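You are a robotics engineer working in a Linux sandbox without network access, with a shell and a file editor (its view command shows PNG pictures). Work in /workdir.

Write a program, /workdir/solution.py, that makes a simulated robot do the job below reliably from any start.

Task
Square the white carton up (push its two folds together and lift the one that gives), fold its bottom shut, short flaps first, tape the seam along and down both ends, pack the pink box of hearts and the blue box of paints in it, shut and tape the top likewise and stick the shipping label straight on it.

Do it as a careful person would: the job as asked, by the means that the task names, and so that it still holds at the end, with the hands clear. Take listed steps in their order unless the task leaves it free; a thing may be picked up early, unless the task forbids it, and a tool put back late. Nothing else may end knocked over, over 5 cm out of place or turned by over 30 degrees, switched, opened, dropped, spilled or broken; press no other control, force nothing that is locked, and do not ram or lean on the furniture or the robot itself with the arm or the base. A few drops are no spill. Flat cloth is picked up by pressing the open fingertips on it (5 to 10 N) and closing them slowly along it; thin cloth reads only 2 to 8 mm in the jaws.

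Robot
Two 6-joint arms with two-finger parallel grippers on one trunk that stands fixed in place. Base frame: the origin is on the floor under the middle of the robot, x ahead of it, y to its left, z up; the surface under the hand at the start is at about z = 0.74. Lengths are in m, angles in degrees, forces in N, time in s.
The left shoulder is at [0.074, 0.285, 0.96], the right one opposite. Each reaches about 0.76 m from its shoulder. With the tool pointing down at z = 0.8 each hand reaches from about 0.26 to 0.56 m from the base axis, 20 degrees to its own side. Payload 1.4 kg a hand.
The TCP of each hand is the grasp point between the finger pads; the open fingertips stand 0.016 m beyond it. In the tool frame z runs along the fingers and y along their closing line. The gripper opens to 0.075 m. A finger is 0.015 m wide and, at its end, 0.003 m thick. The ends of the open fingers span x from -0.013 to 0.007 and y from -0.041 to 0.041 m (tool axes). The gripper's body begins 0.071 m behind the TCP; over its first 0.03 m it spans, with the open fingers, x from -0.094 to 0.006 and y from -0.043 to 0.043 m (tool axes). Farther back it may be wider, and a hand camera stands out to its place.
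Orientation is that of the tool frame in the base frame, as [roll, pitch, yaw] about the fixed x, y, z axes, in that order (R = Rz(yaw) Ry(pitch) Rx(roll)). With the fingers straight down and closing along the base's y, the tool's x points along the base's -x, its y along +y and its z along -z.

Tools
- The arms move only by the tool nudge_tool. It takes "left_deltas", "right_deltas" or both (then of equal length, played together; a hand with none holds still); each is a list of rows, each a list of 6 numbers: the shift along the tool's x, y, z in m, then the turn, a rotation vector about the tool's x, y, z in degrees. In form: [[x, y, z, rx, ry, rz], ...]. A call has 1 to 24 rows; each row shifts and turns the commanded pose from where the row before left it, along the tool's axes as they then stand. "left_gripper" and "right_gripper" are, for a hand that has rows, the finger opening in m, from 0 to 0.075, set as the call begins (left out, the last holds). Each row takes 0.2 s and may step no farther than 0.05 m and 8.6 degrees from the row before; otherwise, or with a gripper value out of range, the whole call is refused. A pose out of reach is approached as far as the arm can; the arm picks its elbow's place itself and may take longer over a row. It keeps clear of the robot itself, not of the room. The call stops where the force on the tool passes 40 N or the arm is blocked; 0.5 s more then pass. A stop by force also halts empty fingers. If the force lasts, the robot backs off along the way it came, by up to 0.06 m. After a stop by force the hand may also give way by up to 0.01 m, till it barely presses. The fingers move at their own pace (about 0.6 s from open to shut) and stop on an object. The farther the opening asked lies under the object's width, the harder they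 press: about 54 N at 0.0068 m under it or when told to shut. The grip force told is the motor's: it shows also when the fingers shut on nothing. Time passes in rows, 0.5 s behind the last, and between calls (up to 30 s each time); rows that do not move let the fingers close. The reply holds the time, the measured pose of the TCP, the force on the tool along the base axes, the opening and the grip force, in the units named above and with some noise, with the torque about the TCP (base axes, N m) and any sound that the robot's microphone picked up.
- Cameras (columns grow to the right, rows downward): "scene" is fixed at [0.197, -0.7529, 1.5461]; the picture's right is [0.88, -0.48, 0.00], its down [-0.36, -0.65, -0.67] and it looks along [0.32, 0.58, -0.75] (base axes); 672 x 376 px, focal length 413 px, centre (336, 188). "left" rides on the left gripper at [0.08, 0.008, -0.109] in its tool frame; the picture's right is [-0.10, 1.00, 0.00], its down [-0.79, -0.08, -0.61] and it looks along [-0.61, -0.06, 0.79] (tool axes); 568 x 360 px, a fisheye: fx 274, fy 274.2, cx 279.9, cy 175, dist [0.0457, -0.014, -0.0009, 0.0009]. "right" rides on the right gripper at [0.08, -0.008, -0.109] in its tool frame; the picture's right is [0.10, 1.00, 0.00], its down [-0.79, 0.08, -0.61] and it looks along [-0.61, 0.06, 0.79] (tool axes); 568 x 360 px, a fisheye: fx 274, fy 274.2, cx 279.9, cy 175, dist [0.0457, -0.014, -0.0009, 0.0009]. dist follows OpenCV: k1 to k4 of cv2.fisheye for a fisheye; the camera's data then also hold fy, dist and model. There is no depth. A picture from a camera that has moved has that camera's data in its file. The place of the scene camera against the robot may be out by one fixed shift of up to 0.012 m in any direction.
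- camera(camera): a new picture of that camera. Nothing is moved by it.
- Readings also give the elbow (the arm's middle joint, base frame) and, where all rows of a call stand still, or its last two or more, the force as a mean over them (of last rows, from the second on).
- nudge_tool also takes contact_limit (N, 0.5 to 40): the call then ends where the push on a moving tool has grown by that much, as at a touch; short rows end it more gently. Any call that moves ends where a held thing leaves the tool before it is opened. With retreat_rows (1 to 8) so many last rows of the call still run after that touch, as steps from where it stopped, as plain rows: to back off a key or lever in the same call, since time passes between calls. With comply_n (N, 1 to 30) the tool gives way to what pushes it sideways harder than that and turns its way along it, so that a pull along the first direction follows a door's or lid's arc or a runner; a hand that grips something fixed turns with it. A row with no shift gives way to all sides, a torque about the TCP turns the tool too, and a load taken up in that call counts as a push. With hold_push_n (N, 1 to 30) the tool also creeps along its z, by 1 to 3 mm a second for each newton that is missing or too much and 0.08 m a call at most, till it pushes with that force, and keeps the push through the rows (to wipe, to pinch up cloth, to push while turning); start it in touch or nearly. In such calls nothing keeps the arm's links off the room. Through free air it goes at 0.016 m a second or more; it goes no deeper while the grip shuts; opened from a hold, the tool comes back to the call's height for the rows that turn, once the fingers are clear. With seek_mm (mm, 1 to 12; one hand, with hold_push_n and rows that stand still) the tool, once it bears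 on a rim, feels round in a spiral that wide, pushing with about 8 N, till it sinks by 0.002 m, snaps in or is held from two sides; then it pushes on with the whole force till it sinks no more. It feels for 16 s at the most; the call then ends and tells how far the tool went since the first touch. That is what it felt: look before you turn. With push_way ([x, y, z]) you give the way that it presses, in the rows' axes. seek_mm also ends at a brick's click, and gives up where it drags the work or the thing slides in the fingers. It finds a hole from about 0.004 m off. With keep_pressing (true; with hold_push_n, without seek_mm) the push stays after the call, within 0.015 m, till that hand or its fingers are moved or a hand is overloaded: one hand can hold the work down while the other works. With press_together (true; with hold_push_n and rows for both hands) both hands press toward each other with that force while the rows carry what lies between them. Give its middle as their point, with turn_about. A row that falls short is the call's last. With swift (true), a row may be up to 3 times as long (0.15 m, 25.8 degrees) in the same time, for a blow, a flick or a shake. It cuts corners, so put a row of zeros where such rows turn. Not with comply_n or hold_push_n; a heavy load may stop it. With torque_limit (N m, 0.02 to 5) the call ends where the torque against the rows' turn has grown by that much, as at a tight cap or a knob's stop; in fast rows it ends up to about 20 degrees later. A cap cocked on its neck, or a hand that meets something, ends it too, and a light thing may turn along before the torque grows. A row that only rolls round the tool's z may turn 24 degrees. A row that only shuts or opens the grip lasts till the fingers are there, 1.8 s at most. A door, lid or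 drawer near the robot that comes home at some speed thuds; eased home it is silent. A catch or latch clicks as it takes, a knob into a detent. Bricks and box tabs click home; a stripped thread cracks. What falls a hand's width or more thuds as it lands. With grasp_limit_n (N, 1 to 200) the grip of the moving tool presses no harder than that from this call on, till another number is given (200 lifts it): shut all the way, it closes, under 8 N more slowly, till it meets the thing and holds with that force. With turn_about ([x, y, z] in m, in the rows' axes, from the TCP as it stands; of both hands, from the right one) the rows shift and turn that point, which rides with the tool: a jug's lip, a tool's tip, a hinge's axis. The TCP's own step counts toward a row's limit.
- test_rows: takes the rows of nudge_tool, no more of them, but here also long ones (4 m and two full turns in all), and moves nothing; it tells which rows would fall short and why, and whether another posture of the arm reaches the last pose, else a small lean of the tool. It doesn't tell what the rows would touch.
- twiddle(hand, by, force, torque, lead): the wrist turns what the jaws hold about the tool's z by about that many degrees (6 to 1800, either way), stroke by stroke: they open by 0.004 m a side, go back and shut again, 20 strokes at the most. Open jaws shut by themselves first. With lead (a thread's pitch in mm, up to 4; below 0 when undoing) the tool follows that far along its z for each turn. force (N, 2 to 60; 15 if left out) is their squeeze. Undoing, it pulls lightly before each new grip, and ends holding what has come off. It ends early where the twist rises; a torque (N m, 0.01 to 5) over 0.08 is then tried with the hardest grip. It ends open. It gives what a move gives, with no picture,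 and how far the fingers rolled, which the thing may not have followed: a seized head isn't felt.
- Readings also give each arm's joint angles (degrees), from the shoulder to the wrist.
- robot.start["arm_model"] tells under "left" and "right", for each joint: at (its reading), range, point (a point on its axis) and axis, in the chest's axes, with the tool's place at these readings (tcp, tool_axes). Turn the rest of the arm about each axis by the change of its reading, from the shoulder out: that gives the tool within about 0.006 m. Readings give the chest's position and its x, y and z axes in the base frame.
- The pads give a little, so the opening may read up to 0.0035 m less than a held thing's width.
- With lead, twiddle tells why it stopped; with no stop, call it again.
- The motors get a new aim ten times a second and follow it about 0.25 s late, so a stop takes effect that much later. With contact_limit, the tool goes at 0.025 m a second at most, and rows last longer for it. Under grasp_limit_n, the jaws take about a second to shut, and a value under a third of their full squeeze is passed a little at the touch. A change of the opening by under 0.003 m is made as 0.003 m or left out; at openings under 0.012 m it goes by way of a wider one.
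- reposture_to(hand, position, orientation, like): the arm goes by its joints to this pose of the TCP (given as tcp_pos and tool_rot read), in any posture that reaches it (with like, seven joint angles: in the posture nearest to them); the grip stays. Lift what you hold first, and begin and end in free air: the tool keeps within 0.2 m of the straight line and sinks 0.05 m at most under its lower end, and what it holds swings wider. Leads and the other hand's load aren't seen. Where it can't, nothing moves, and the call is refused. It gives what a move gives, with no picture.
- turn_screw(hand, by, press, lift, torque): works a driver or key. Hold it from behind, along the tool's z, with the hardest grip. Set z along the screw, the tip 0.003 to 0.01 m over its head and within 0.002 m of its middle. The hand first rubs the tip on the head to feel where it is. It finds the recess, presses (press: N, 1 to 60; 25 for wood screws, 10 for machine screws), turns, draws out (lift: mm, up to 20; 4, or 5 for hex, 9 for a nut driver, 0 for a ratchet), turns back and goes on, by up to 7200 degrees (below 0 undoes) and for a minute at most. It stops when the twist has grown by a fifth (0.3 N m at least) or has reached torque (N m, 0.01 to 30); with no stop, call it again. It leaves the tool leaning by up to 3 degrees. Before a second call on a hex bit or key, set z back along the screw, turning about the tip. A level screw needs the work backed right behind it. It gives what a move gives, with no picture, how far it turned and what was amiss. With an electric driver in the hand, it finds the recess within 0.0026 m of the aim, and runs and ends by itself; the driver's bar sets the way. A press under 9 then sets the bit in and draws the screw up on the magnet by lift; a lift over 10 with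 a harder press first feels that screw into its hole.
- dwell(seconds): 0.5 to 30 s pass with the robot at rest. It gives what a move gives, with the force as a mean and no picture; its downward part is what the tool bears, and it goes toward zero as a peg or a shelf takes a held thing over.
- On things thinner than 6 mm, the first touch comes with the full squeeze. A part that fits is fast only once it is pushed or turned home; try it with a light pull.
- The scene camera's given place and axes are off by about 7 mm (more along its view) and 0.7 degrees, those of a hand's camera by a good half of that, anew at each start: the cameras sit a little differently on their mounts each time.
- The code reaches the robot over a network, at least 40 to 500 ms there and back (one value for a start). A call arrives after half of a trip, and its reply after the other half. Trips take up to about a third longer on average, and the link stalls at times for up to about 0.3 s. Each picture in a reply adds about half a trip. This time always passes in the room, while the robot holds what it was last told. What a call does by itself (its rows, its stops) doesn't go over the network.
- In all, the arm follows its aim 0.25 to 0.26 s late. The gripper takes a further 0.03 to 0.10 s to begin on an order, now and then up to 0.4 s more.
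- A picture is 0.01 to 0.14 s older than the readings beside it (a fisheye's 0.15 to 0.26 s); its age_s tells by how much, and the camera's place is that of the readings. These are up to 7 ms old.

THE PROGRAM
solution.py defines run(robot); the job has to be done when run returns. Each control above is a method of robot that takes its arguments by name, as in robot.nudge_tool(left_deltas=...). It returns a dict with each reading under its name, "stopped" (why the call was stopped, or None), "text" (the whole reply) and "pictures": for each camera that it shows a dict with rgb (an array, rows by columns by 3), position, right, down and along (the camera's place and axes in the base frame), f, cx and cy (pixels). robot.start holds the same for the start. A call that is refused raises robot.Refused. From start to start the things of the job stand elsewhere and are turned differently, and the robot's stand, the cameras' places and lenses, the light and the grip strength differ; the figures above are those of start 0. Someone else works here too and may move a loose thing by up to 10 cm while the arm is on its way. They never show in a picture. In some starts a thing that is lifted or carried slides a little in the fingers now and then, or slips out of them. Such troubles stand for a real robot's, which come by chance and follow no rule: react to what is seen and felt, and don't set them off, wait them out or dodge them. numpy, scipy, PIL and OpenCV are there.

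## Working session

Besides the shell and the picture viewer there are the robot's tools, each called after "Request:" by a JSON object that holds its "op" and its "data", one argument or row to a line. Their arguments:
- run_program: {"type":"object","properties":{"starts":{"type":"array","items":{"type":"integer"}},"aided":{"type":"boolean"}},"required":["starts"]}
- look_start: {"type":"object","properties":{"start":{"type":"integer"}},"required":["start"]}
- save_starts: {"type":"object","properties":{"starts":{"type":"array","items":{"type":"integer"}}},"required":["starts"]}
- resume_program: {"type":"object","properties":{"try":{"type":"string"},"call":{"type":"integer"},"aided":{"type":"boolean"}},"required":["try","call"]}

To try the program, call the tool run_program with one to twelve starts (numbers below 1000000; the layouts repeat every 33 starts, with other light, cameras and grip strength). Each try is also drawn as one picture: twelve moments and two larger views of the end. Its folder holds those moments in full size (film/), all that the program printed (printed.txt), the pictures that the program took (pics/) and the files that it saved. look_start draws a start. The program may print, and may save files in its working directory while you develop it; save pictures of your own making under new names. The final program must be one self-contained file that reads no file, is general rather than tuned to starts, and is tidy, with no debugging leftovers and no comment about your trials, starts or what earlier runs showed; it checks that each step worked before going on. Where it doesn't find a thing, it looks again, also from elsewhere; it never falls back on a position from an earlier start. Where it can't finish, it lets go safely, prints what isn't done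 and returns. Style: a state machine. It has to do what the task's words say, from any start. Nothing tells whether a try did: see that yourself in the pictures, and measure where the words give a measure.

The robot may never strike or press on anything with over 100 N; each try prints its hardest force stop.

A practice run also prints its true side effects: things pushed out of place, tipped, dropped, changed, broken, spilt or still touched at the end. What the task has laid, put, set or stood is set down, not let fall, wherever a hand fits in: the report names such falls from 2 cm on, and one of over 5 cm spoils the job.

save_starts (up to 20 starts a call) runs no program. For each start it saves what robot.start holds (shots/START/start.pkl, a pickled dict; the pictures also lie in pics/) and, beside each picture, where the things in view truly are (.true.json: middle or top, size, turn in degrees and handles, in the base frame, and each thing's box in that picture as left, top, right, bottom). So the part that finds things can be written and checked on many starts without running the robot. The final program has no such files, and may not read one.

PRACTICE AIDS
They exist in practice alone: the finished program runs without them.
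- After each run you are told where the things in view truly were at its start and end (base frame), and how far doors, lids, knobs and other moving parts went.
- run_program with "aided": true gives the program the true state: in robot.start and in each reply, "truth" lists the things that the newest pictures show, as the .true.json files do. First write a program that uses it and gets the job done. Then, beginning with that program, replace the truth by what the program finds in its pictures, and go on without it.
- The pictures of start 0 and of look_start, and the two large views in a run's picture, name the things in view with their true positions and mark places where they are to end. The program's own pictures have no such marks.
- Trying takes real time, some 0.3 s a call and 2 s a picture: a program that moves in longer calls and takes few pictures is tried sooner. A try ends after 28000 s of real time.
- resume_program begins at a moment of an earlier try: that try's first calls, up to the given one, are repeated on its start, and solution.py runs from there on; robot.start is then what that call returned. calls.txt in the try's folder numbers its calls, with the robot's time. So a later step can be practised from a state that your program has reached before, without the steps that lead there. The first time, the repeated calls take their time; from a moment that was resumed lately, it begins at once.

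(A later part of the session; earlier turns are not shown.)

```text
truly, at the start (base frame, m): white carton middle [0.479, -0.17, 0.742], turned -90.0 degrees; pink box of hearts middle [0.492, 0.023, 0.76], turned 84.0 degrees; white carton inside top [0.434, -0.17, 0.813], turned -90.0 degrees; blue box of paints middle [0.346, 0.023, 0.757], turned -22.0 degrees; shipping label middle [0.637, 0.07, 0.815], turned -90.0 degrees; white carton front bottom flap middle [0.393, -0.17, 0.742], turned to 0.0 degrees (shut 90.0, open 0.0); white carton back bottom flap middle [0.393, -0.31, 0.751], turned to 0.0 degrees (shut 90.0, open 0.0); white carton left bottom flap middle [0.397, -0.14, 0.748], turned to 0.0 degrees (shut 90.0, open 0.0); white carton back wall middle [0.479, -0.31, 0.751], turned to 178.0 degrees (shut 90.0, open 0.0); white carton left wall middle [0.479, -0.14, 0.748], turned to 2.0 degrees (shut 90.0, open 0.0); white carton left top flap middle [0.561, -0.14, 0.748], turned to 0.0 degrees (shut 90.0, open 0.0); white carton front top flap middle [0.565, -0.17, 0.742], turned to 0.0 degrees (shut 90.0, open 0.0); white carton back top flap middle [0.565, -0.31, 0.751], turned to 0.0 degrees (shut 90.0, open 0.0); red tape gun middle [0.508, -0.556, 0.769], turned 10.0 degrees
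truly, at the end (base frame, m): white carton middle [0.516, -0.077, 0.792], turned -87.0 degrees; shipping label middle [0.416, -0.087, 0.845], turned -176.0 degrees; white carton right top flap middle [0.448, -0.148, 0.839], turned to 89.8 degrees (shut 90.0, open 0.0); white carton right wall middle [0.45, -0.184, 0.792], turned to 89.1 degrees (shut 90.0, open 0.0); white carton back top flap middle [0.409, -0.085, 0.843], turned to 90.1 degrees (shut 90.0, open 0.0); white carton back wall middle [0.373, -0.087, 0.792], turned to 90.9 degrees (shut 90.0, open 0.0); white carton front top flap middle [0.481, -0.079, 0.843], turned to 90.1 degrees (shut 90.0, open 0.0); red tape gun middle [0.508, -0.557, 0.769], turned 10.0 degrees; white carton left top flap middle [0.441, -0.016, 0.839], turned to 89.8 degrees (shut 90.0, open 0.0); white carton left wall middle [0.439, 0.02, 0.792], turned to 89.1 degrees (shut 90.0, open 0.0)
truly, parts that move: white carton front bottom flap turns from 90 (shut) to 0 (open) degrees: 0 at the start, -5.8 to 90.3 on the way, 90 at the end; white carton back bottom flap turns from 90 (shut) to 0 (open) degrees: 0 at the start, -3.7 to 90.3 on the way, 90 at the end; white carton left bottom flap turns from 90 (shut) to 0 (open) degrees: 0 at the start, 0 to 112.4 on the way, 89.7 at the end; white carton back wall turns from 90 (shut) to 0 (open) degrees: 178 at the start, 45 to 178 on the way, 90.9 at the end; white carton left wall turns from 90 (shut) to 0 (open) degrees: 2 at the start, 2 to 135.1 on the way, 89.1 at the end; white carton left top flap turns from 90 (shut) to 0 (open) degrees: 0 at the start, -0.9 to 102.8 on the way, 89.8 at the end; white carton front top flap turns from 90 (shut) to 0 (open) degrees: 0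 at the start, -1.5 to 90.3 on the way, 90.1 at the end; white carton back top flap turns from 90 (shut) to 0 (open) degrees: 0 at the start, 0 to 90.3 on the way, 90.1 at the end
Tape at the bottom, on the right wall, the seam and the left wall: [0.062 0.199 0.061] m
fold_long_flaps: a long flap has not stayed folded
Tape at the top, on the right wall, the seam and the left wall: [0.08  0.199 0.08 ] m
The label is turned by 0 degrees and lies 0.005 m from its goal.
The job is done.

start 83: the program ran to its end; ended at 1315 s after 656 calls; force stops 0; side effects: none; picture: runs/110_start83/film.png
truly, at the start (base frame, m): pink box of hearts middle [0.485, 0.168, 0.76], turned -114.0 degrees; white carton inside top [0.444, -0.031, 0.813], turned -102.0 degrees; blue box of paints middle [0.717, 0.008, 0.757], turned -170.0 degrees; shipping label middle [0.645, 0.21, 0.815], turned -67.0 degrees; white carton back bottom flap middle [0.375, -0.159, 0.751], turned to 0.0 degrees (shut 90.0, open 0.0); white carton front bottom flap middle [0.403, -0.022, 0.742], turned to 0.0 degrees (shut 90.0, open 0.0); white carton left bottom flap middle [0.413, 0.006, 0.748], turned to 0.0 degrees (shut 90.0, open 0.0); white carton back wall middle [0.459, -0.177, 0.751], turned to 178.0 degrees (shut 90.0, open 0.0); white carton left wall middle [0.494, -0.01, 0.748], turned to 2.0 degrees (shut 90.0, open 0.0); white carton back top flap middle [0.544, -0.194, 0.751], turned to 0.0 degrees (shut 90.0, open 0.0); white carton front top flap middle [0.572, -0.058, 0.742], turned to 0.0 degrees (shut 90.0, open 0.0); white carton left top flap middle [0.575, -0.027, 0.748], turned to 0.0 degrees (shut 90.0, open 0.0); label feeder middle [0.675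, 0.223, 0.777], turned -67.0 degrees
truly, at the end (base frame, m): shipping label middle [0.421, -0.082, 0.845], turned -176.0 degrees; white carton right top flap middle [0.453, -0.149, 0.839], turned to 89.8 degrees (shut 90.0, open 0.0); white carton right wall middle [0.455, -0.185, 0.792], turned to 89.4 degrees (shut 90.0, open 0.0); white carton back top flap middle [0.415, -0.085, 0.843], turned to 90.1 degrees (shut 90.0, open 0.0); white carton back wall middle [0.379, -0.087, 0.792], turned to 90.6 degrees (shut 90.0, open 0.0); white carton front top flap middle [0.487, -0.081, 0.843], turned to 90.1 degrees (shut 90.0, open 0.0); white carton left top flap middle [0.448, -0.017, 0.839], turned to 89.8 degrees (shut 90.0, open 0.0); red tape gun middle [0.636, -0.479, 0.769], turned 32.0 degrees; label feeder middle [0.675, 0.223, 0.777], turned -67.0 degrees
truly, parts that move: white carton back bottom flap turns from 90 (shut) to 0 (open) degrees: 0 at the start, -1.5 to 90.3 on the way, 90 at the end; white carton front bottom flap turns from 90 (shut) to 0 (open) degrees: 0 at the start, -2.1 to 90.3 on the way, 90 at the end; white carton left bottom flap turns from 90 (shut) to 0 (open) degrees: 0 at the start, 0 to 111.7 on the way, 89.7 at the end; white carton back wall turns from 90 (shut) to 0 (open) degrees: 178 at the start, 45 to 178 on the way, 90.6 at the end; white carton left wall turns from 90 (shut) to 0 (open) degrees: 2 at the start, 2 to 135 on the way, 89.4 at the end; white carton back top flap turns from 90 (shut) to 0 (open) degrees: 0 at the start, -0.8 to 90.3 on the way, 90.1 at the end; white carton front top flap turns from 90 (shut) to 0 (open) degrees: 0 at the start, -0.1 to 90.3 on the way, 90.1 at the end; white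 carton left top flap turns from 90 (shut) to 0 (open) degrees: 0 at the start, -1.2 to 102.8 on the way, 89.8 at the end
Tape at the bottom, on the right wall, the seam and the left wall: [0.059 0.199 0.058] m
Tape at the top, on the right wall, the seam and the left wall: [0.08  0.199 0.08 ] m
The label is turned by 0 degrees and lies 0.001 m from its goal.
The job is done.

start 84: the program ran to its end; ended at 1446 s after 739 calls; force stops 0; side effects: none; picture: runs/110_start84/film.png
truly, at the start (base frame, m): white carton middle [0.378, -0.111, 0.742], turned -94.0 degrees; pink box of hearts middle [0.339, 0.121, 0.76], turned 117.0 degrees; white carton inside top [0.334, -0.108, 0.813], turned -94.0 degrees; blue box of paints middle [0.488, 0.243, 0.757], turned -82.0 degrees; shipping label middle [0.629, 0.124, 0.815], turned -79.0 degrees; white carton back wall middle [0.37, -0.25, 0.751], turned to 178.0 degrees (shut 90.0, open 0.0); white carton back bottom flap middle [0.283, -0.245, 0.751], turned to 0.0 degrees (shut 90.0, open 0.0); white carton right wall middle [0.368, -0.281, 0.744], turned to 2.0 degrees (shut 90.0, open 0.0); white carton left wall middle [0.38, -0.081, 0.748], turned to 2.0 degrees (shut 90.0, open 0.0); white carton front bottom flap middle [0.292, -0.105, 0.742], turned to 0.0 degrees (shut 90.0, open 0.0); white carton right bottom flap middle [0.285, -0.275, 0.744], turned to -0.0 degrees (shut 90.0, open 0.0); white carton left bottom flap middle [0.298, -0.076, 0.748], turned to 0.0 degrees (shut 90.0, open 0.0); white carton back top flap middle [0.456, -0.256, 0.751], turned to 0.0 degrees (shut 90.0, open 0.0); white carton front top flap middle [0.465, -0.116, 0.742], turned to 0.0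 degrees (shut 90.0, open 0.0); white carton right top flap middle [0.45, -0.286, 0.744], turned to -0.0 degrees (shut 90.0, open 0.0); white carton left top flap middle [0.463, -0.086, 0.748], turned to 0.0 degrees (shut 90.0, open 0.0)
truly, at the end (base frame, m): white carton middle [0.515, -0.07, 0.792], turned -85.0 degrees; shipping label middle [0.416, -0.089, 0.845], turned -173.0 degrees; white carton right top flap middle [0.45, -0.143, 0.839], turned to 89.7 degrees (shut 90.0, open 0.0); white carton right wall middle [0.453, -0.178, 0.792], turned to 89.6 degrees (shut 90.0, open 0.0); red tape gun middle [0.456, -0.464, 0.769], turned 21.0 degrees; white carton back top flap middle [0.407, -0.081, 0.843], turned to 90.1 degrees (shut 90.0, open 0.0); white carton back wall middle [0.372, -0.084, 0.792], turned to 90.4 degrees (shut 90.0, open 0.0); white carton front top flap middle [0.479, -0.073, 0.843], turned to 90.1 degrees (shut 90.0, open 0.0); white carton left top flap middle [0.437, -0.011, 0.839], turned to 89.7 degrees (shut 90.0, open 0.0); white carton left wall middle [0.434, 0.024, 0.792], turned to 89.6 degrees (shut 90.0, open 0.0); label feeder middle [0.662, 0.13, 0.777], turned -79.0 degrees
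truly, parts that move: white carton back wall turns from 90 (shut) to 0 (open) degrees: 178 at the start, 45 to 178 on the way, 90.4 at the end; white carton back bottom flap turns from 90 (shut) to 0 (open) degrees: 0 at the start, -2.2 to 90.3 on the way, 90 at the end; white carton right wall turns from 90 (shut) to 0 (open) degrees: 2 at the start, 2 to 135 on the way, 89.6 at the end; white carton left wall turns from 90 (shut) to 0 (open) degrees: 2 at the start, 2 to 135 on the way, 89.6 at the end; white carton front bottom flap turns from 90 (shut) to 0 (open) degrees: 0 at the start, -5.6 to 90.3 on the way, 90 at the end; white carton right bottom flap turns from 90 (shut) to 0 (open) degrees: -0 at the start, -0 to 121.9 on the way, 89.7 at the end; white carton left bottom flap turns from 90 (shut) to 0 (open) degrees: 0 at the start, 0 to 111.9 on the way, 89.7 at the end; white carton back top flap turns from 90 (shut) to 0 (open) degrees: 0 at the start, -1.2 to 90.3 on the way, 90.1 at the end
Tape at the bottom, on the right wall, the seam and the left wall: [0.061 0.155 0.058] m
Tape at the bottom, on the right wall, the seam and the left wall: [0.069 0.199 0.056] m
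Tape at the top, on the right wall, the seam and the left wall: [0.08  0.199 0.08 ] m
The label is turned by 0 degrees and lies 0.003 m from its goal.
The job is done.

start 85: the program ran to its end; ended at 1246 s after 642 calls; force stops 0; side effects: none; picture: runs/110_start85/film.png
truly, at the start (base frame, m): white carton middle [0.379, -0.12, 0.742], turned -90.0 degrees; pink box of hearts middle [0.346, 0.061, 0.76], turned 40.0 degrees; white carton inside top [0.334, -0.12, 0.813], turned -90.0 degrees; blue box of paints middle [0.244, 0.161, 0.757], turned 7.0 degrees; shipping label middle [0.537, 0.12, 0.815], turned -90.0 degrees; white carton left bottom flap middle [0.297, -0.09, 0.748], turned to 0.0 degrees (shut 90.0, open 0.0); white carton front bottom flap middle [0.293, -0.12, 0.742], turned to 0.0 degrees (shut 90.0, open 0.0); white carton left wall middle [0.379, -0.09, 0.748], turned to 2.0 degrees (shut 90.0, open 0.0); white carton back bottom flap middle [0.293, -0.26, 0.751], turned to 0.0 degrees (shut 90.0, open 0.0); white carton back wall middle [0.379, -0.26, 0.751], turned to 178.0 degrees (shut 90.0, open 0.0); white carton right bottom flap middle [0.297, -0.29, 0.744], turned to -0.0 degrees (shut 90.0, open 0.0); white carton left top flap middle [0.461, -0.09, 0.748], turned to 0.0 degrees (shut 90.0, open 0.0); white carton front top flap middle [0.465, -0.12, 0.742], turned to 0.0 degrees (shut 90.0, open 0.0); white carton right wall middle [0.379, -0.29, 0.744], turned to 2.0 degrees (shut 90.0, open 0.0); label feeder middle [0.57, 0.12, 0.777], turned -90.0 degrees; white carton back top flap middle [0.465, -0.26, 0.751], turned to 0.0 degrees (shut 90.0, open 0.0)
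truly, at the end (base frame, m): white carton middle [0.527, -0.082, 0.792], turned -88.0 degrees; shipping label middle [0.426, -0.083, 0.845], turned -178.0 degrees; white carton right top flap middle [0.458, -0.151, 0.839], turned to 89.8 degrees (shut 90.0, open 0.0); white carton right wall middle [0.459, -0.187, 0.792], turned to 89.9 degrees (shut 90.0, open 0.0); red tape gun middle [0.408, -0.507, 0.769], turned 10.0 degrees; white carton back top flap middle [0.419, -0.087, 0.843], turned to 90.1 degrees (shut 90.0, open 0.0); white carton back wall middle [0.383, -0.088, 0.792], turned to 90.1 degrees (shut 90.0, open 0.0); white carton front top flap middle [0.491, -0.084, 0.843], turned to 90.1 degrees (shut 90.0, open 0.0); white carton left top flap middle [0.452, -0.019, 0.839], turned to 89.8 degrees (shut 90.0, open 0.0); label feeder middle [0.57, 0.12, 0.777], turned -90.0 degrees; white carton left wall middle [0.451, 0.016, 0.792], turned to 89.9 degrees (shut 90.0, open 0.0); white carton left bottom flap middle [0.452, -0.019, 0.745], turned to 89.7 degrees (shut 90.0, open 0.0)
truly, parts that move: white carton left bottom flap turns from 90 (shut) to 0 (open) degrees: 0 at the start, 0 to 118.8 on the way, 89.7 at the end; white carton front bottom flap turns from 90 (shut) to 0 (open) degrees: 0 at the start, -0.9 to 90.3 on the way, 90.1 at the end; white carton left wall turns from 90 (shut) to 0 (open) degrees: 2 at the start, 2 to 135.1 on the way, 89.9 at the end; white carton back bottom flap turns from 90 (shut) to 0 (open) degrees: 0 at the start, -1.5 to 90.3 on the way, 90 at the end; white carton back wall turns from 90 (shut) to 0 (open) degrees: 178 at the start, 45 to 178 on the way, 90.1 at the end; white carton right bottom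 flap turns from 90 (shut) to 0 (open) degrees: -0 at the start, -0.1 to 121.4 on the way, 89.7 at the end; white carton left top flap turns from 90 (shut) to 0 (open) degrees: 0 at the start, -2.5 to 102.8 on the way, 89.8 at the end; white carton front top flap turns from 90 (shut) to 0 (open) degrees: 0 at the start, -1.2 to 90.3 on the way, 90.1 at the end
Tape at the bottom, on the right wall, the seam and the left wall: [0.059 0.199 0.058] m
Tape at the top, on the right wall, the seam and the left wall: [0.08  0.199 0.08 ] m
The label is turned by 0 degrees and lies 0.002 m from its goal.
The job is done.

start 86: the program ran to its end; ended at 1337 s after 679 calls; force stops 1, the hardest at 40 N; side effects: none; picture: runs/110_start86/film.png
truly, at the start (base frame, m): pink box of hearts middle [0.469, 0.082, 0.76], turned 75.0 degrees; white carton inside top [0.47, -0.11, 0.813], turned -90.0 degrees; blue box of paints middle [0.464, 0.224, 0.757], turned -33.0 degrees; shipping label middle [0.714, 0.042, 0.815], turned -97.0 degrees; white carton front bottom flap middle [0.429, -0.11, 0.742], turned to 0.0 degrees (shut 90.0, open 0.0); white carton left bottom flap middle [0.432, -0.08, 0.748], turned to 0.0 degrees (shut 90.0, open 0.0); white carton back bottom flap middle [0.429, -0.25, 0.751], turned to 0.0 degrees (shut 90.0, open 0.0); white carton right bottom flap middle [0.433, -0.28, 0.744], turned to -0.0 degrees (shut 90.0, open 0.0); white carton left wall middle [0.515, -0.08, 0.748], turned to 2.0 degrees (shut 90.0, open 0.0); white carton back wall middle [0.515, -0.25, 0.751], turned to 178.0 degrees (shut 90.0, open 0.0); white carton right wall middle [0.515, -0.28, 0.744], turned to 2.0 degrees (shut 90.0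, open 0.0); white carton left top flap middle [0.597, -0.08, 0.748], turned to 0.0 degrees (shut 90.0, open 0.0); white carton front top flap middle [0.601, -0.11, 0.742], turned to 0.0 degrees (shut 90.0, open 0.0); white carton back top flap middle [0.601, -0.25, 0.751], turned to 0.0 degrees (shut 90.0, open 0.0); white carton right top flap middle [0.597, -0.28, 0.744], turned to -0.0 degrees (shut 90.0, open 0.0)
truly, at the end (base frame, m): white carton middle [0.529, -0.074, 0.792], turned -87.0 degrees; shipping label middle [0.431, -0.083, 0.845], turned -177.0 degrees; white carton right top flap middle [0.46, -0.144, 0.839], turned to 89.8 degrees (shut 90.0, open 0.0); white carton right wall middle [0.462, -0.18, 0.792], turned to 89.7 degrees (shut 90.0, open 0.0); white carton back top flap middle [0.421, -0.08, 0.843], turned to 90.1 degrees (shut 90.0, open 0.0); white carton back wall middle [0.385, -0.082, 0.792], turned to 90.3 degrees (shut 90.0, open 0.0); white carton front top flap middle [0.493, -0.076, 0.843], turned to 90.1 degrees (shut 90.0, open 0.0); red tape gun middle [0.618, -0.465, 0.769], turned 7.0 degrees
truly, parts that move: white carton front bottom flap turns from 90 (shut) to 0 (open) degrees: 0 at the start, -0.5 to 90.3 on the way, 90 at the end; white carton left bottom flap turns from 90 (shut) to 0 (open) degrees: 0 at the start, 0 to 128.3 on the way, 89.7 at the end; white carton back bottom flap turns from 90 (shut) to 0 (open) degrees: 0 at the start, -0.6 to 90.3 on the way, 90 at the end; white carton right bottom flap turns from 90 (shut) to 0 (open) degrees: -0 at the start, -0 to 118.8 on the way, 89.7 at the end; white carton left wall turns from 90 (shut) to 0 (open) degrees: 2 at the start, 2 to 135 on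 the way, 89.7 at the end; white carton back wall turns from 90 (shut) to 0 (open) degrees: 178 at the start, 45 to 178 on the way, 90.3 at the end; white carton right wall turns from 90 (shut) to 0 (open) degrees: 2 at the start, 2 to 135 on the way, 89.7 at the end; white carton left top flap turns from 90 (shut) to 0 (open) degrees: 0 at the start, -1.1 to 102.8 on the way, 89.8 at the end
take_gun: the gun slipped out of the hand
Tape at the bottom, on the right wall, the seam and the left wall: [0.061 0.199 0.059] m
Tape at the top, on the right wall, the seam and the left wall: [0.08  0.199 0.08 ] m
peel_label: stopped in row 1 (left hand): the force on the tool passed its limit at 40 N (the readings are from after the stop); the commanded pose is now the measured one
The label is turned by 0 degrees and lies 0.003 m from its goal.
The job is done.

start 87: the program ran to its end; ended at 1451 s after 754 calls; force stops 0; side effects: none; picture: runs/110_start87/film.png
truly, at the start (base frame, m): pink box of hearts middle [0.444, 0.098, 0.76], turned -116.0 degrees; white carton inside top [0.566, -0.089, 0.813], turned 178.0 degrees; blue box of paints middle [0.437, 0.304, 0.757], turned 85.0 degrees; shipping label middle [0.683, 0.155, 0.815], turned -104.0 degrees; white carton right top flap middle [0.391, -0.21, 0.744], turned to -0.0 degrees (shut 90.0, open 0.0); white carton right wall middle [0.394, -0.128, 0.744], turned to 2.0 degrees (shut 90.0, open 0.0); white carton back top flap middle [0.421, -0.215, 0.751], turned to 0.0 degrees (shut 90.0, open 0.0); white carton back wall middle [0.424, -0.129, 0.751], turned to 178.0 degrees (shut 90.0, open 0.0); white carton right bottom flap middle [0.397, -0.045, 0.744], turned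 to -0.0 degrees (shut 90.0, open 0.0); white carton back bottom flap middle [0.427, -0.043, 0.751], turned to 0.0 degrees (shut 90.0, open 0.0); white carton front top flap middle [0.561, -0.22, 0.742], turned to 0.0 degrees (shut 90.0, open 0.0); white carton left top flap middle [0.591, -0.217, 0.748], turned to 0.0 degrees (shut 90.0, open 0.0); white carton left wall middle [0.594, -0.135, 0.748], turned to 2.0 degrees (shut 90.0, open 0.0); white carton front bottom flap middle [0.567, -0.047, 0.742], turned to 0.0 degrees (shut 90.0, open 0.0); white carton left bottom flap middle [0.597, -0.052, 0.748], turned to 0.0 degrees (shut 90.0, open 0.0); red tape gun middle [0.51, -0.485, 0.769], turned 6.0 degrees
truly, at the end (base frame, m): shipping label middle [0.42, -0.075, 0.845], turned -179.0 degrees; white carton right top flap middle [0.452, -0.142, 0.839], turned to 89.8 degrees (shut 90.0, open 0.0); white carton right wall middle [0.453, -0.178, 0.792], turned to 89.7 degrees (shut 90.0, open 0.0); white carton back top flap middle [0.413, -0.077, 0.843], turned to 90.1 degrees (shut 90.0, open 0.0); red tape gun middle [0.511, -0.483, 0.769], turned 6.0 degrees; white carton back wall middle [0.377, -0.079, 0.792], turned to 90.3 degrees (shut 90.0, open 0.0); white carton front top flap middle [0.485, -0.074, 0.843], turned to 90.1 degrees (shut 90.0, open 0.0)
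truly, parts that move: white carton right top flap turns from 90 (shut) to 0 (open) degrees: -0 at the start, -0.1 to 102.9 on the way, 89.8 at the end; white carton right wall turns from 90 (shut) to 0 (open) degrees: 2 at the start, 2 to 135 on the way, 89.7 at the end; white carton back top flap turns from 90 (shut) to 0 (open) degrees: 0 at the start, -0.3 to 90.3 on the way, 90.1 at the end; white carton back wall turns from 90 (shut) to 0 (open) degrees: 178 at the start, 45 to 178 on the way, 90.3 at the end; white carton right bottom flap turns from 90 (shut) to 0 (open) degrees: -0 at the start, -0 to 122.9 on the way, 89.7 at the end; white carton back bottom flap turns from 90 (shut) to 0 (open) degrees: 0 at the start, -0.4 to 90.4 on the way, 90 at the end; white carton front top flap turns from 90 (shut) to 0 (open) degrees: 0 at the start, -2.1 to 90.3 on the way, 90.1 at the end; white carton left top flap turns from 90 (shut) to 0 (open) degrees: 0 at the start, -1.3 to 102.8 on the way, 89.8 at the end
tape: the tape is not cut
Tape at the bottom, on the right wall, the seam and the left wall: [0.006 0.072 0.   ] m
take_gun: the gun slipped out of the hand
Tape at the bottom, on the right wall, the seam and the left wall: [0.002 0.068 0.   ] m
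Tape at the bottom, on the right wall, the seam and the left wall: [0.061 0.199 0.058] m
Tape at the top, on the right wall, the seam and the left wall: [0.08  0.199 0.08 ] m
The label is turned by -1 degrees and lies 0.003 m from its goal.
The job is done.

start 88: the program ran to its end; ended at 623 s after 306 calls; force stops 0; side effects: none; picture: runs/110_start88/film.png
truly, at the start (base frame, m): white carton middle [0.319, -0.073, 0.742], turned -73.0 degrees; pink box of hearts middle [0.316, 0.127, 0.76], turned 25.0 degrees; white carton inside top [0.276, -0.086, 0.813], turned -73.0 degrees; blue box of paints middle [0.473, 0.169, 0.757], turned -120.0 degrees; shipping label middle [0.603, 0.083, 0.815], turned -78.0 degrees; white carton back wall middle [0.36, -0.207, 0.751], turned to 178.0 degrees (shut 90.0, open 0.0); white carton back bottom flap middle [0.278, -0.232, 0.751], turned to 0.0 degrees (shut 90.0, open 0.0); white carton front bottom flap middle [0.236, -0.098, 0.742], turned to 0.0 degrees (shut 90.0, open 0.0); white carton left wall middle [0.31, -0.044, 0.748], turned to 2.0 degrees (shut 90.0, open 0.0); white carton left bottom flap middle [0.231, -0.069, 0.748], turned to 0.0 degrees (shut 90.0, open 0.0); white carton right wall middle [0.369, -0.236, 0.744], turned to 2.0 degrees (shut 90.0, open 0.0); white carton right bottom flap middle [0.29, -0.26, 0.744], turned to -0.0 degrees (shut 90.0, open 0.0); white carton back top flap middle [0.443, -0.181, 0.751], turned to 0.0 degrees (shut 90.0, open 0.0); white carton front top flap middle [0.401, -0.048, 0.742], turned to 0.0 degrees (shut 90.0, open 0.0); white carton left top flap middle [0.389, -0.02, 0.748], turned to 0.0 degrees (shut 90.0,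 open 0.0); label feeder middle [0.635, 0.089, 0.777], turned -78.0 degrees
truly, at the end (base frame, m): white carton middle [0.382, -0.064, 0.861], turned -87.0 degrees; pink box of hearts middle [0.239, 0.185, 0.76], turned 1.0 degrees; white carton inside top [0.454, -0.059, 0.906], turned -87.0 degrees; white carton right wall middle [0.46, -0.161, 0.861], turned to 89.8 degrees (shut 90.0, open 0.0); white carton right bottom flap middle [0.458, -0.126, 0.91], turned to 87.0 degrees (shut 90.0, open 0.0); red tape gun middle [0.325, -0.475, 0.769], turned 65.0 degrees; white carton right top flap middle [0.46, -0.161, 0.779], turned to -0.0 degrees (shut 90.0, open 0.0); white carton front bottom flap middle [0.411, -0.062, 0.934], turned to 52.5 degrees (shut 90.0, open 0.0); white carton back bottom flap middle [0.498, -0.057, 0.934], turned to 52.4 degrees (shut 90.0, open 0.0); white carton left wall middle [0.448, 0.042, 0.861], turned to 89.8 degrees (shut 90.0, open 0.0); white carton front top flap middle [0.383, -0.064, 0.775], turned to 0.8 degrees (shut 90.0, open 0.0); white carton back wall middle [0.526, -0.055, 0.861], turned to 90.2 degrees (shut 90.0, open 0.0); white carton left bottom flap middle [0.45, 0.007, 0.91], turned to 87.0 degrees (shut 90.0, open 0.0); white carton left top flap middle [0.448, 0.042, 0.779], turned to 1.0 degrees (shut 90.0, open 0.0); carton leaflet middle [0.737, -0.321, 0.873], turned -90.0 degrees; label feeder middle [0.635, 0.089, 0.777], turned -78.0 degrees
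truly, parts that move: white carton back wall turns from 90 (shut) to 0 (open) degrees: 178 at the start, 45 to 178 on the way, 90.2 at the end; white carton back bottom flap turns from 90 (shut) to 0 (open) degrees: 0 at the start, -1.5 to 90.3 on the way, 52.4 at the end; white carton front bottom flap turns from 90 (shut) to 0 (open) degrees: 0 at the start, -1.8 to 90.3 on the way, 52.5 at the end; white carton left wall turns from 90 (shut) to 0 (open) degrees: 2 at the start, 2 to 135 on the way, 89.8 at the end; white carton left bottom flap turns from 90 (shut) to 0 (open) degrees: 0 at the start, 0 to 125.9 on the way, 87 at the end; white carton right wall turns from 90 (shut) to 0 (open) degrees: 2 at the start, 2 to 135 on the way, 89.8 at the end; white carton right bottom flap turns from 90 (shut) to 0 (open) degrees: -0 at the start, -0.5 to 123 on the way, 87 at the end; white carton back top flap turns from 90 (shut) to 0 (open) degrees: 0 at the start, -0.2 to 2.2 on the way, 1.2 at the end
tape: stopped in row 12 (right hand): the arm was blocked; the commanded pose is now the measured one
recover: stopped in row 4 (right hand): the arm was blocked; the commanded pose is now the measured one
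recover: stopped in row 4 (right hand): the arm was blocked; the commanded pose is now the measured one
recover: stopped in row 4 (right hand): the arm was blocked; the commanded pose is now the measured one
recover: stopped in row 4 (right hand): the arm was blocked; the commanded pose is now the measured one
recover: stopped in row 4 (right hand): the arm was blocked; the commanded pose is now the measured one
recover: stopped in row 4 (right hand): the arm was blocked; the commanded pose is now the measured one
recover: stopped in row 4 (right hand): the arm was blocked; the commanded pose is now the measured one
recover: stopped in row 4 (right hand): the arm was blocked; the commanded pose is now the measured one
recover: stopped in row 4 (right hand): the arm was blocked; the commanded pose is now the measured one
recover: stopped in row 4 (right hand): the arm was blocked; the commanded pose is now the measured one
Not done: bottom taped, boxes packed, top taped, label stuck on, gun put back

start 89: the program ran to its end; ended at 1288 s after 654 calls; force stops 0; side effects: none; picture: runs/110_start89/film.png
truly, at the start (base frame, m): white carton middle [0.438, -0.3, 0.742], turned -63.0 degrees; pink box of hearts middle [0.38, -0.03, 0.76], turned 106.0 degrees; white carton inside top [0.399, -0.321, 0.813], turned -63.0 degrees; blue box of paints middle [0.452, 0.182, 0.757], turned -158.0 degrees; shipping label middle [0.68, -0.022, 0.815], turned -62.0 degrees; white carton left bottom flap middle [0.351, -0.312, 0.748], turned to 0.0 degrees (shut 90.0, open 0.0); white carton front bottom flap middle [0.362, -0.34, 0.742], turned to 0.0 degrees (shut 90.0, open 0.0); white carton left wall middle [0.424, -0.274, 0.748],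 turned to 2.0 degrees (shut 90.0, open 0.0); white carton back bottom flap middle [0.426, -0.464, 0.751], turned to 0.0 degrees (shut 90.0, open 0.0); white carton back wall middle [0.503, -0.425, 0.751], turned to 178.0 degrees (shut 90.0, open 0.0); white carton left top flap middle [0.498, -0.236, 0.748], turned to 0.0 degrees (shut 90.0, open 0.0); white carton front top flap middle [0.515, -0.261, 0.742], turned to 0.0 degrees (shut 90.0, open 0.0); white carton back top flap middle [0.579, -0.385, 0.751], turned to 0.0 degrees (shut 90.0, open 0.0); red tape gun middle [0.522, -0.654, 0.769], turned 14.0 degrees
truly, at the end (base frame, m): white carton middle [0.437, -0.143, 0.792], turned -88.0 degrees; shipping label middle [0.331, -0.152, 0.845], turned -179.0 degrees; white carton right top flap middle [0.368, -0.213, 0.839], turned to 89.7 degrees (shut 90.0, open 0.0); white carton right wall middle [0.369, -0.248, 0.792], turned to 89.8 degrees (shut 90.0, open 0.0); white carton back top flap middle [0.329, -0.148, 0.843], turned to 90.1 degrees (shut 90.0, open 0.0); white carton front top flap middle [0.401, -0.145, 0.843], turned to 90.0 degrees (shut 90.0, open 0.0); white carton back wall middle [0.293, -0.15, 0.792], turned to 90.2 degrees (shut 90.0, open 0.0); white carton left top flap middle [0.362, -0.08, 0.839], turned to 89.7 degrees (shut 90.0, open 0.0); white carton left wall middle [0.361, -0.045, 0.792], turned to 89.8 degrees (shut 90.0, open 0.0); red tape gun middle [0.52, -0.657, 0.769], turned 13.0 degrees
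truly, parts that move: white carton left bottom flap turns from 90 (shut) to 0 (open) degrees: 0 at the start, 0 to 112.3 on the way, 89.7 at the end; white carton front bottom flap turns from 90 (shut) to 0 (open) degrees: 0 at the start, -2.6 to 90.3 on the way, 90 at the end; white carton left wall turns from 90 (shut) to 0 (open) degrees: 2 at the start, 2 to 135 on the way, 89.8 at the end; white carton back bottom flap turns from 90 (shut) to 0 (open) degrees: 0 at the start, -5.8 to 90.3 on the way, 90 at the end; white carton back wall turns from 90 (shut) to 0 (open) degrees: 178 at the start, 45 to 178 on the way, 90.2 at the end; white carton left top flap turns from 90 (shut) to 0 (open) degrees: 0 at the start, 0 to 102.8 on the way, 89.7 at the end; white carton front top flap turns from 90 (shut) to 0 (open) degrees: 0 at the start, -1 to 90.3 on the way, 90 at the end; white carton back top flap turns from 90 (shut) to 0 (open) degrees: 0 at the start, -0.5 to 90.3 on the way, 90.1 at the end
Tape at the bottom, on the right wall, the seam and the left wall: [0.058 0.199 0.064] m
Tape at the top, on the right wall, the seam and the left wall: [0.08  0.199 0.08 ] m
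The label is turned by -2 degrees and lies 0.005 m from its goal.
The job is done.

start 90: the program ran to its end; ended at 1192 s after 627 calls; force stops 0; side effects: none; picture: runs/110_start90/film.png
truly, at the start (base frame, m): white carton middle [0.51, -0.173, 0.742], turned -95.0 degrees; pink box of hearts middle [0.506, 0.024, 0.76], turned -94.0 degrees; white carton inside top [0.465, -0.169, 0.813], turned -95.0 degrees; blue box of paints middle [0.505, 0.165, 0.757], turned 51.0 degrees; shipping label middle [0.665, 0.065, 0.815], turned -82.0 degrees; white carton back bottom flap middle [0.412, -0.305, 0.751], turned to 0.0 degrees (shut 90.0, open 0.0); white carton front bottom flap middle [0.424, -0.165, 0.742], turned to 0.0 degrees (shut 90.0, open 0.0); white carton left bottom flap middle [0.43, -0.136, 0.748], turned to 0.0 degrees (shut 90.0, open 0.0); white carton back wall middle [0.498, -0.312, 0.751], turned to 178.0 degrees (shut 90.0, open 0.0); white carton left wall middle [0.512, -0.143, 0.748], turned to 2.0 degrees (shut 90.0, open 0.0); white carton back top flap middle [0.584, -0.319, 0.751], turned to 0.0 degrees (shut 90.0, open 0.0); white carton front top flap middle [0.596, -0.18, 0.742], turned to 0.0 degrees (shut 90.0, open 0.0); white carton left top flap middle [0.595, -0.149, 0.748], turned to 0.0 degrees (shut 90.0, open 0.0); red tape gun middle [0.586, -0.576, 0.769], turned 0.0 degrees
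truly, at the end (base frame, m): white carton middle [0.526, -0.078, 0.792], turned -85.0 degrees; shipping label middle [0.43, -0.087, 0.845], turned -174.0 degrees; white carton right top flap middle [0.46, -0.15, 0.839], turned to 89.8 degrees (shut 90.0, open 0.0); white carton right wall middle [0.463, -0.185, 0.792], turned to 89.9 degrees (shut 90.0, open 0.0); white carton back top flap middle [0.419, -0.087, 0.843], turned to 90.1 degrees (shut 90.0, open 0.0); white carton back wall middle [0.383, -0.09, 0.792], turned to 90.1 degrees (shut 90.0, open 0.0); white carton front top flap middle [0.491, -0.081, 0.843], turned to 90.1 degrees (shut 90.0, open 0.0); white carton left top flap middle [0.449, -0.018, 0.839], turned to 89.8 degrees (shut 90.0, open 0.0); white carton left wall middle [0.446, 0.018, 0.792], turned to 89.9 degrees (shut 90.0, open 0.0); red tape gun middle [0.584, -0.579, 0.769], turned -1.0 degrees
truly, parts that move: white carton back bottom flap turns from 90 (shut) to 0 (open) degrees: 0 at the start, -0.5 to 90.3 on the way, 90 at the end; white carton front bottom flap turns from 90 (shut) to 0 (open) degrees: 0 at the start, -0.2 to 90.3 on the way, 90.1 at the end; white carton left bottom flap turns from 90 (shut) to 0 (open) degrees: 0 at the start, 0 to 124.6 on the way, 89.7 at the end; white carton back wall turns from 90 (shut) to 0 (open) degrees: 178 at the start, 45 to 178 on the way, 90.1 at the end; white carton left wall turns from 90 (shut) to 0 (open) degrees: 2 at the start, 2 to 135 on the way, 89.9 at the end; white carton back top flap turns from 90 (shut) to 0 (open) degrees: 0 at the start, -0.2 to 90.3 on the way, 90.1 at the end; white carton front top flap turns from 90 (shut) to 0 (open) degrees: 0 at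 the start, -1 to 90.3 on the way, 90.1 at the end; white carton left top flap turns from 90 (shut) to 0 (open) degrees: 0 at the start, 0 to 102.8 on the way, 89.8 at the end
Tape at the bottom, on the right wall, the seam and the left wall: [0.058 0.199 0.059] m
Tape at the top, on the right wall, the seam and the left wall: [0.08  0.199 0.08 ] m
The label is turned by 1 degrees and lies 0.005 m from its goal.
The job is done.
```

```bash
cd /workdir
ls runs/110_start88 runs/110_start88/film; ls runs/110_start88/pics | tail -8; sed -n 262,300p runs/110_start88/calls.txt | cut -c1-260
```

```text
runs/110_start88:
calls.txt
film
film.png
pics
printed.txt
solution.py

runs/110_start88/film:
00_0s.png
01_35s.png
02_79s.png
03_113s.png
04_147s.png
05_191s.png
06_269s.png
07_349s.png
08_431s.png
09_479s.png
10_551s.png
11_623s.png
292_right.json
292_right.png
333_scene.json
333_scene.png
334_left.json
334_left.png
335_right.json
335_right.png
262 527.1 s nudge_tool
263 528.4 s nudge_tool
264 529.7 s nudge_tool
265 531.3 s nudge_tool
266 536.9 s nudge_tool
267 540.1 s nudge_tool
268 543.8 s nudge_tool
269 546.3 s nudge_tool
270 548.3 s nudge_tool
271 550.8 s nudge_tool
272 552.8 s nudge_tool
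273 555.3 s nudge_tool
274 557.4 s nudge_tool
275 559.9 s nudge_tool
276 561.9 s nudge_tool
277 564.3 s nudge_tool
278 566.4 s nudge_tool
279 568.8 s nudge_tool
280 570.9 s nudge_tool
281 573.4 s nudge_tool
282 575.4 s nudge_tool
283 577.9 s nudge_tool
284 579.9 s nudge_tool
285 582.4 s nudge_tool
286 584.5 s nudge_tool
287 586.9 s nudge_tool
288 589.0 s nudge_tool
289 591.5 s nudge_tool
290 593.5 s nudge_tool
291 599.1 s nudge_tool
292 601.1 s nudge_tool
293 602.7 s nudge_tool
294 604.0 s nudge_tool
295 605.4 s nudge_tool
296 606.8 s nudge_tool
297 607.9 s nudge_tool
298 609.6 s nudge_tool
299 609.9 s camera
300 610.3 s camera
```

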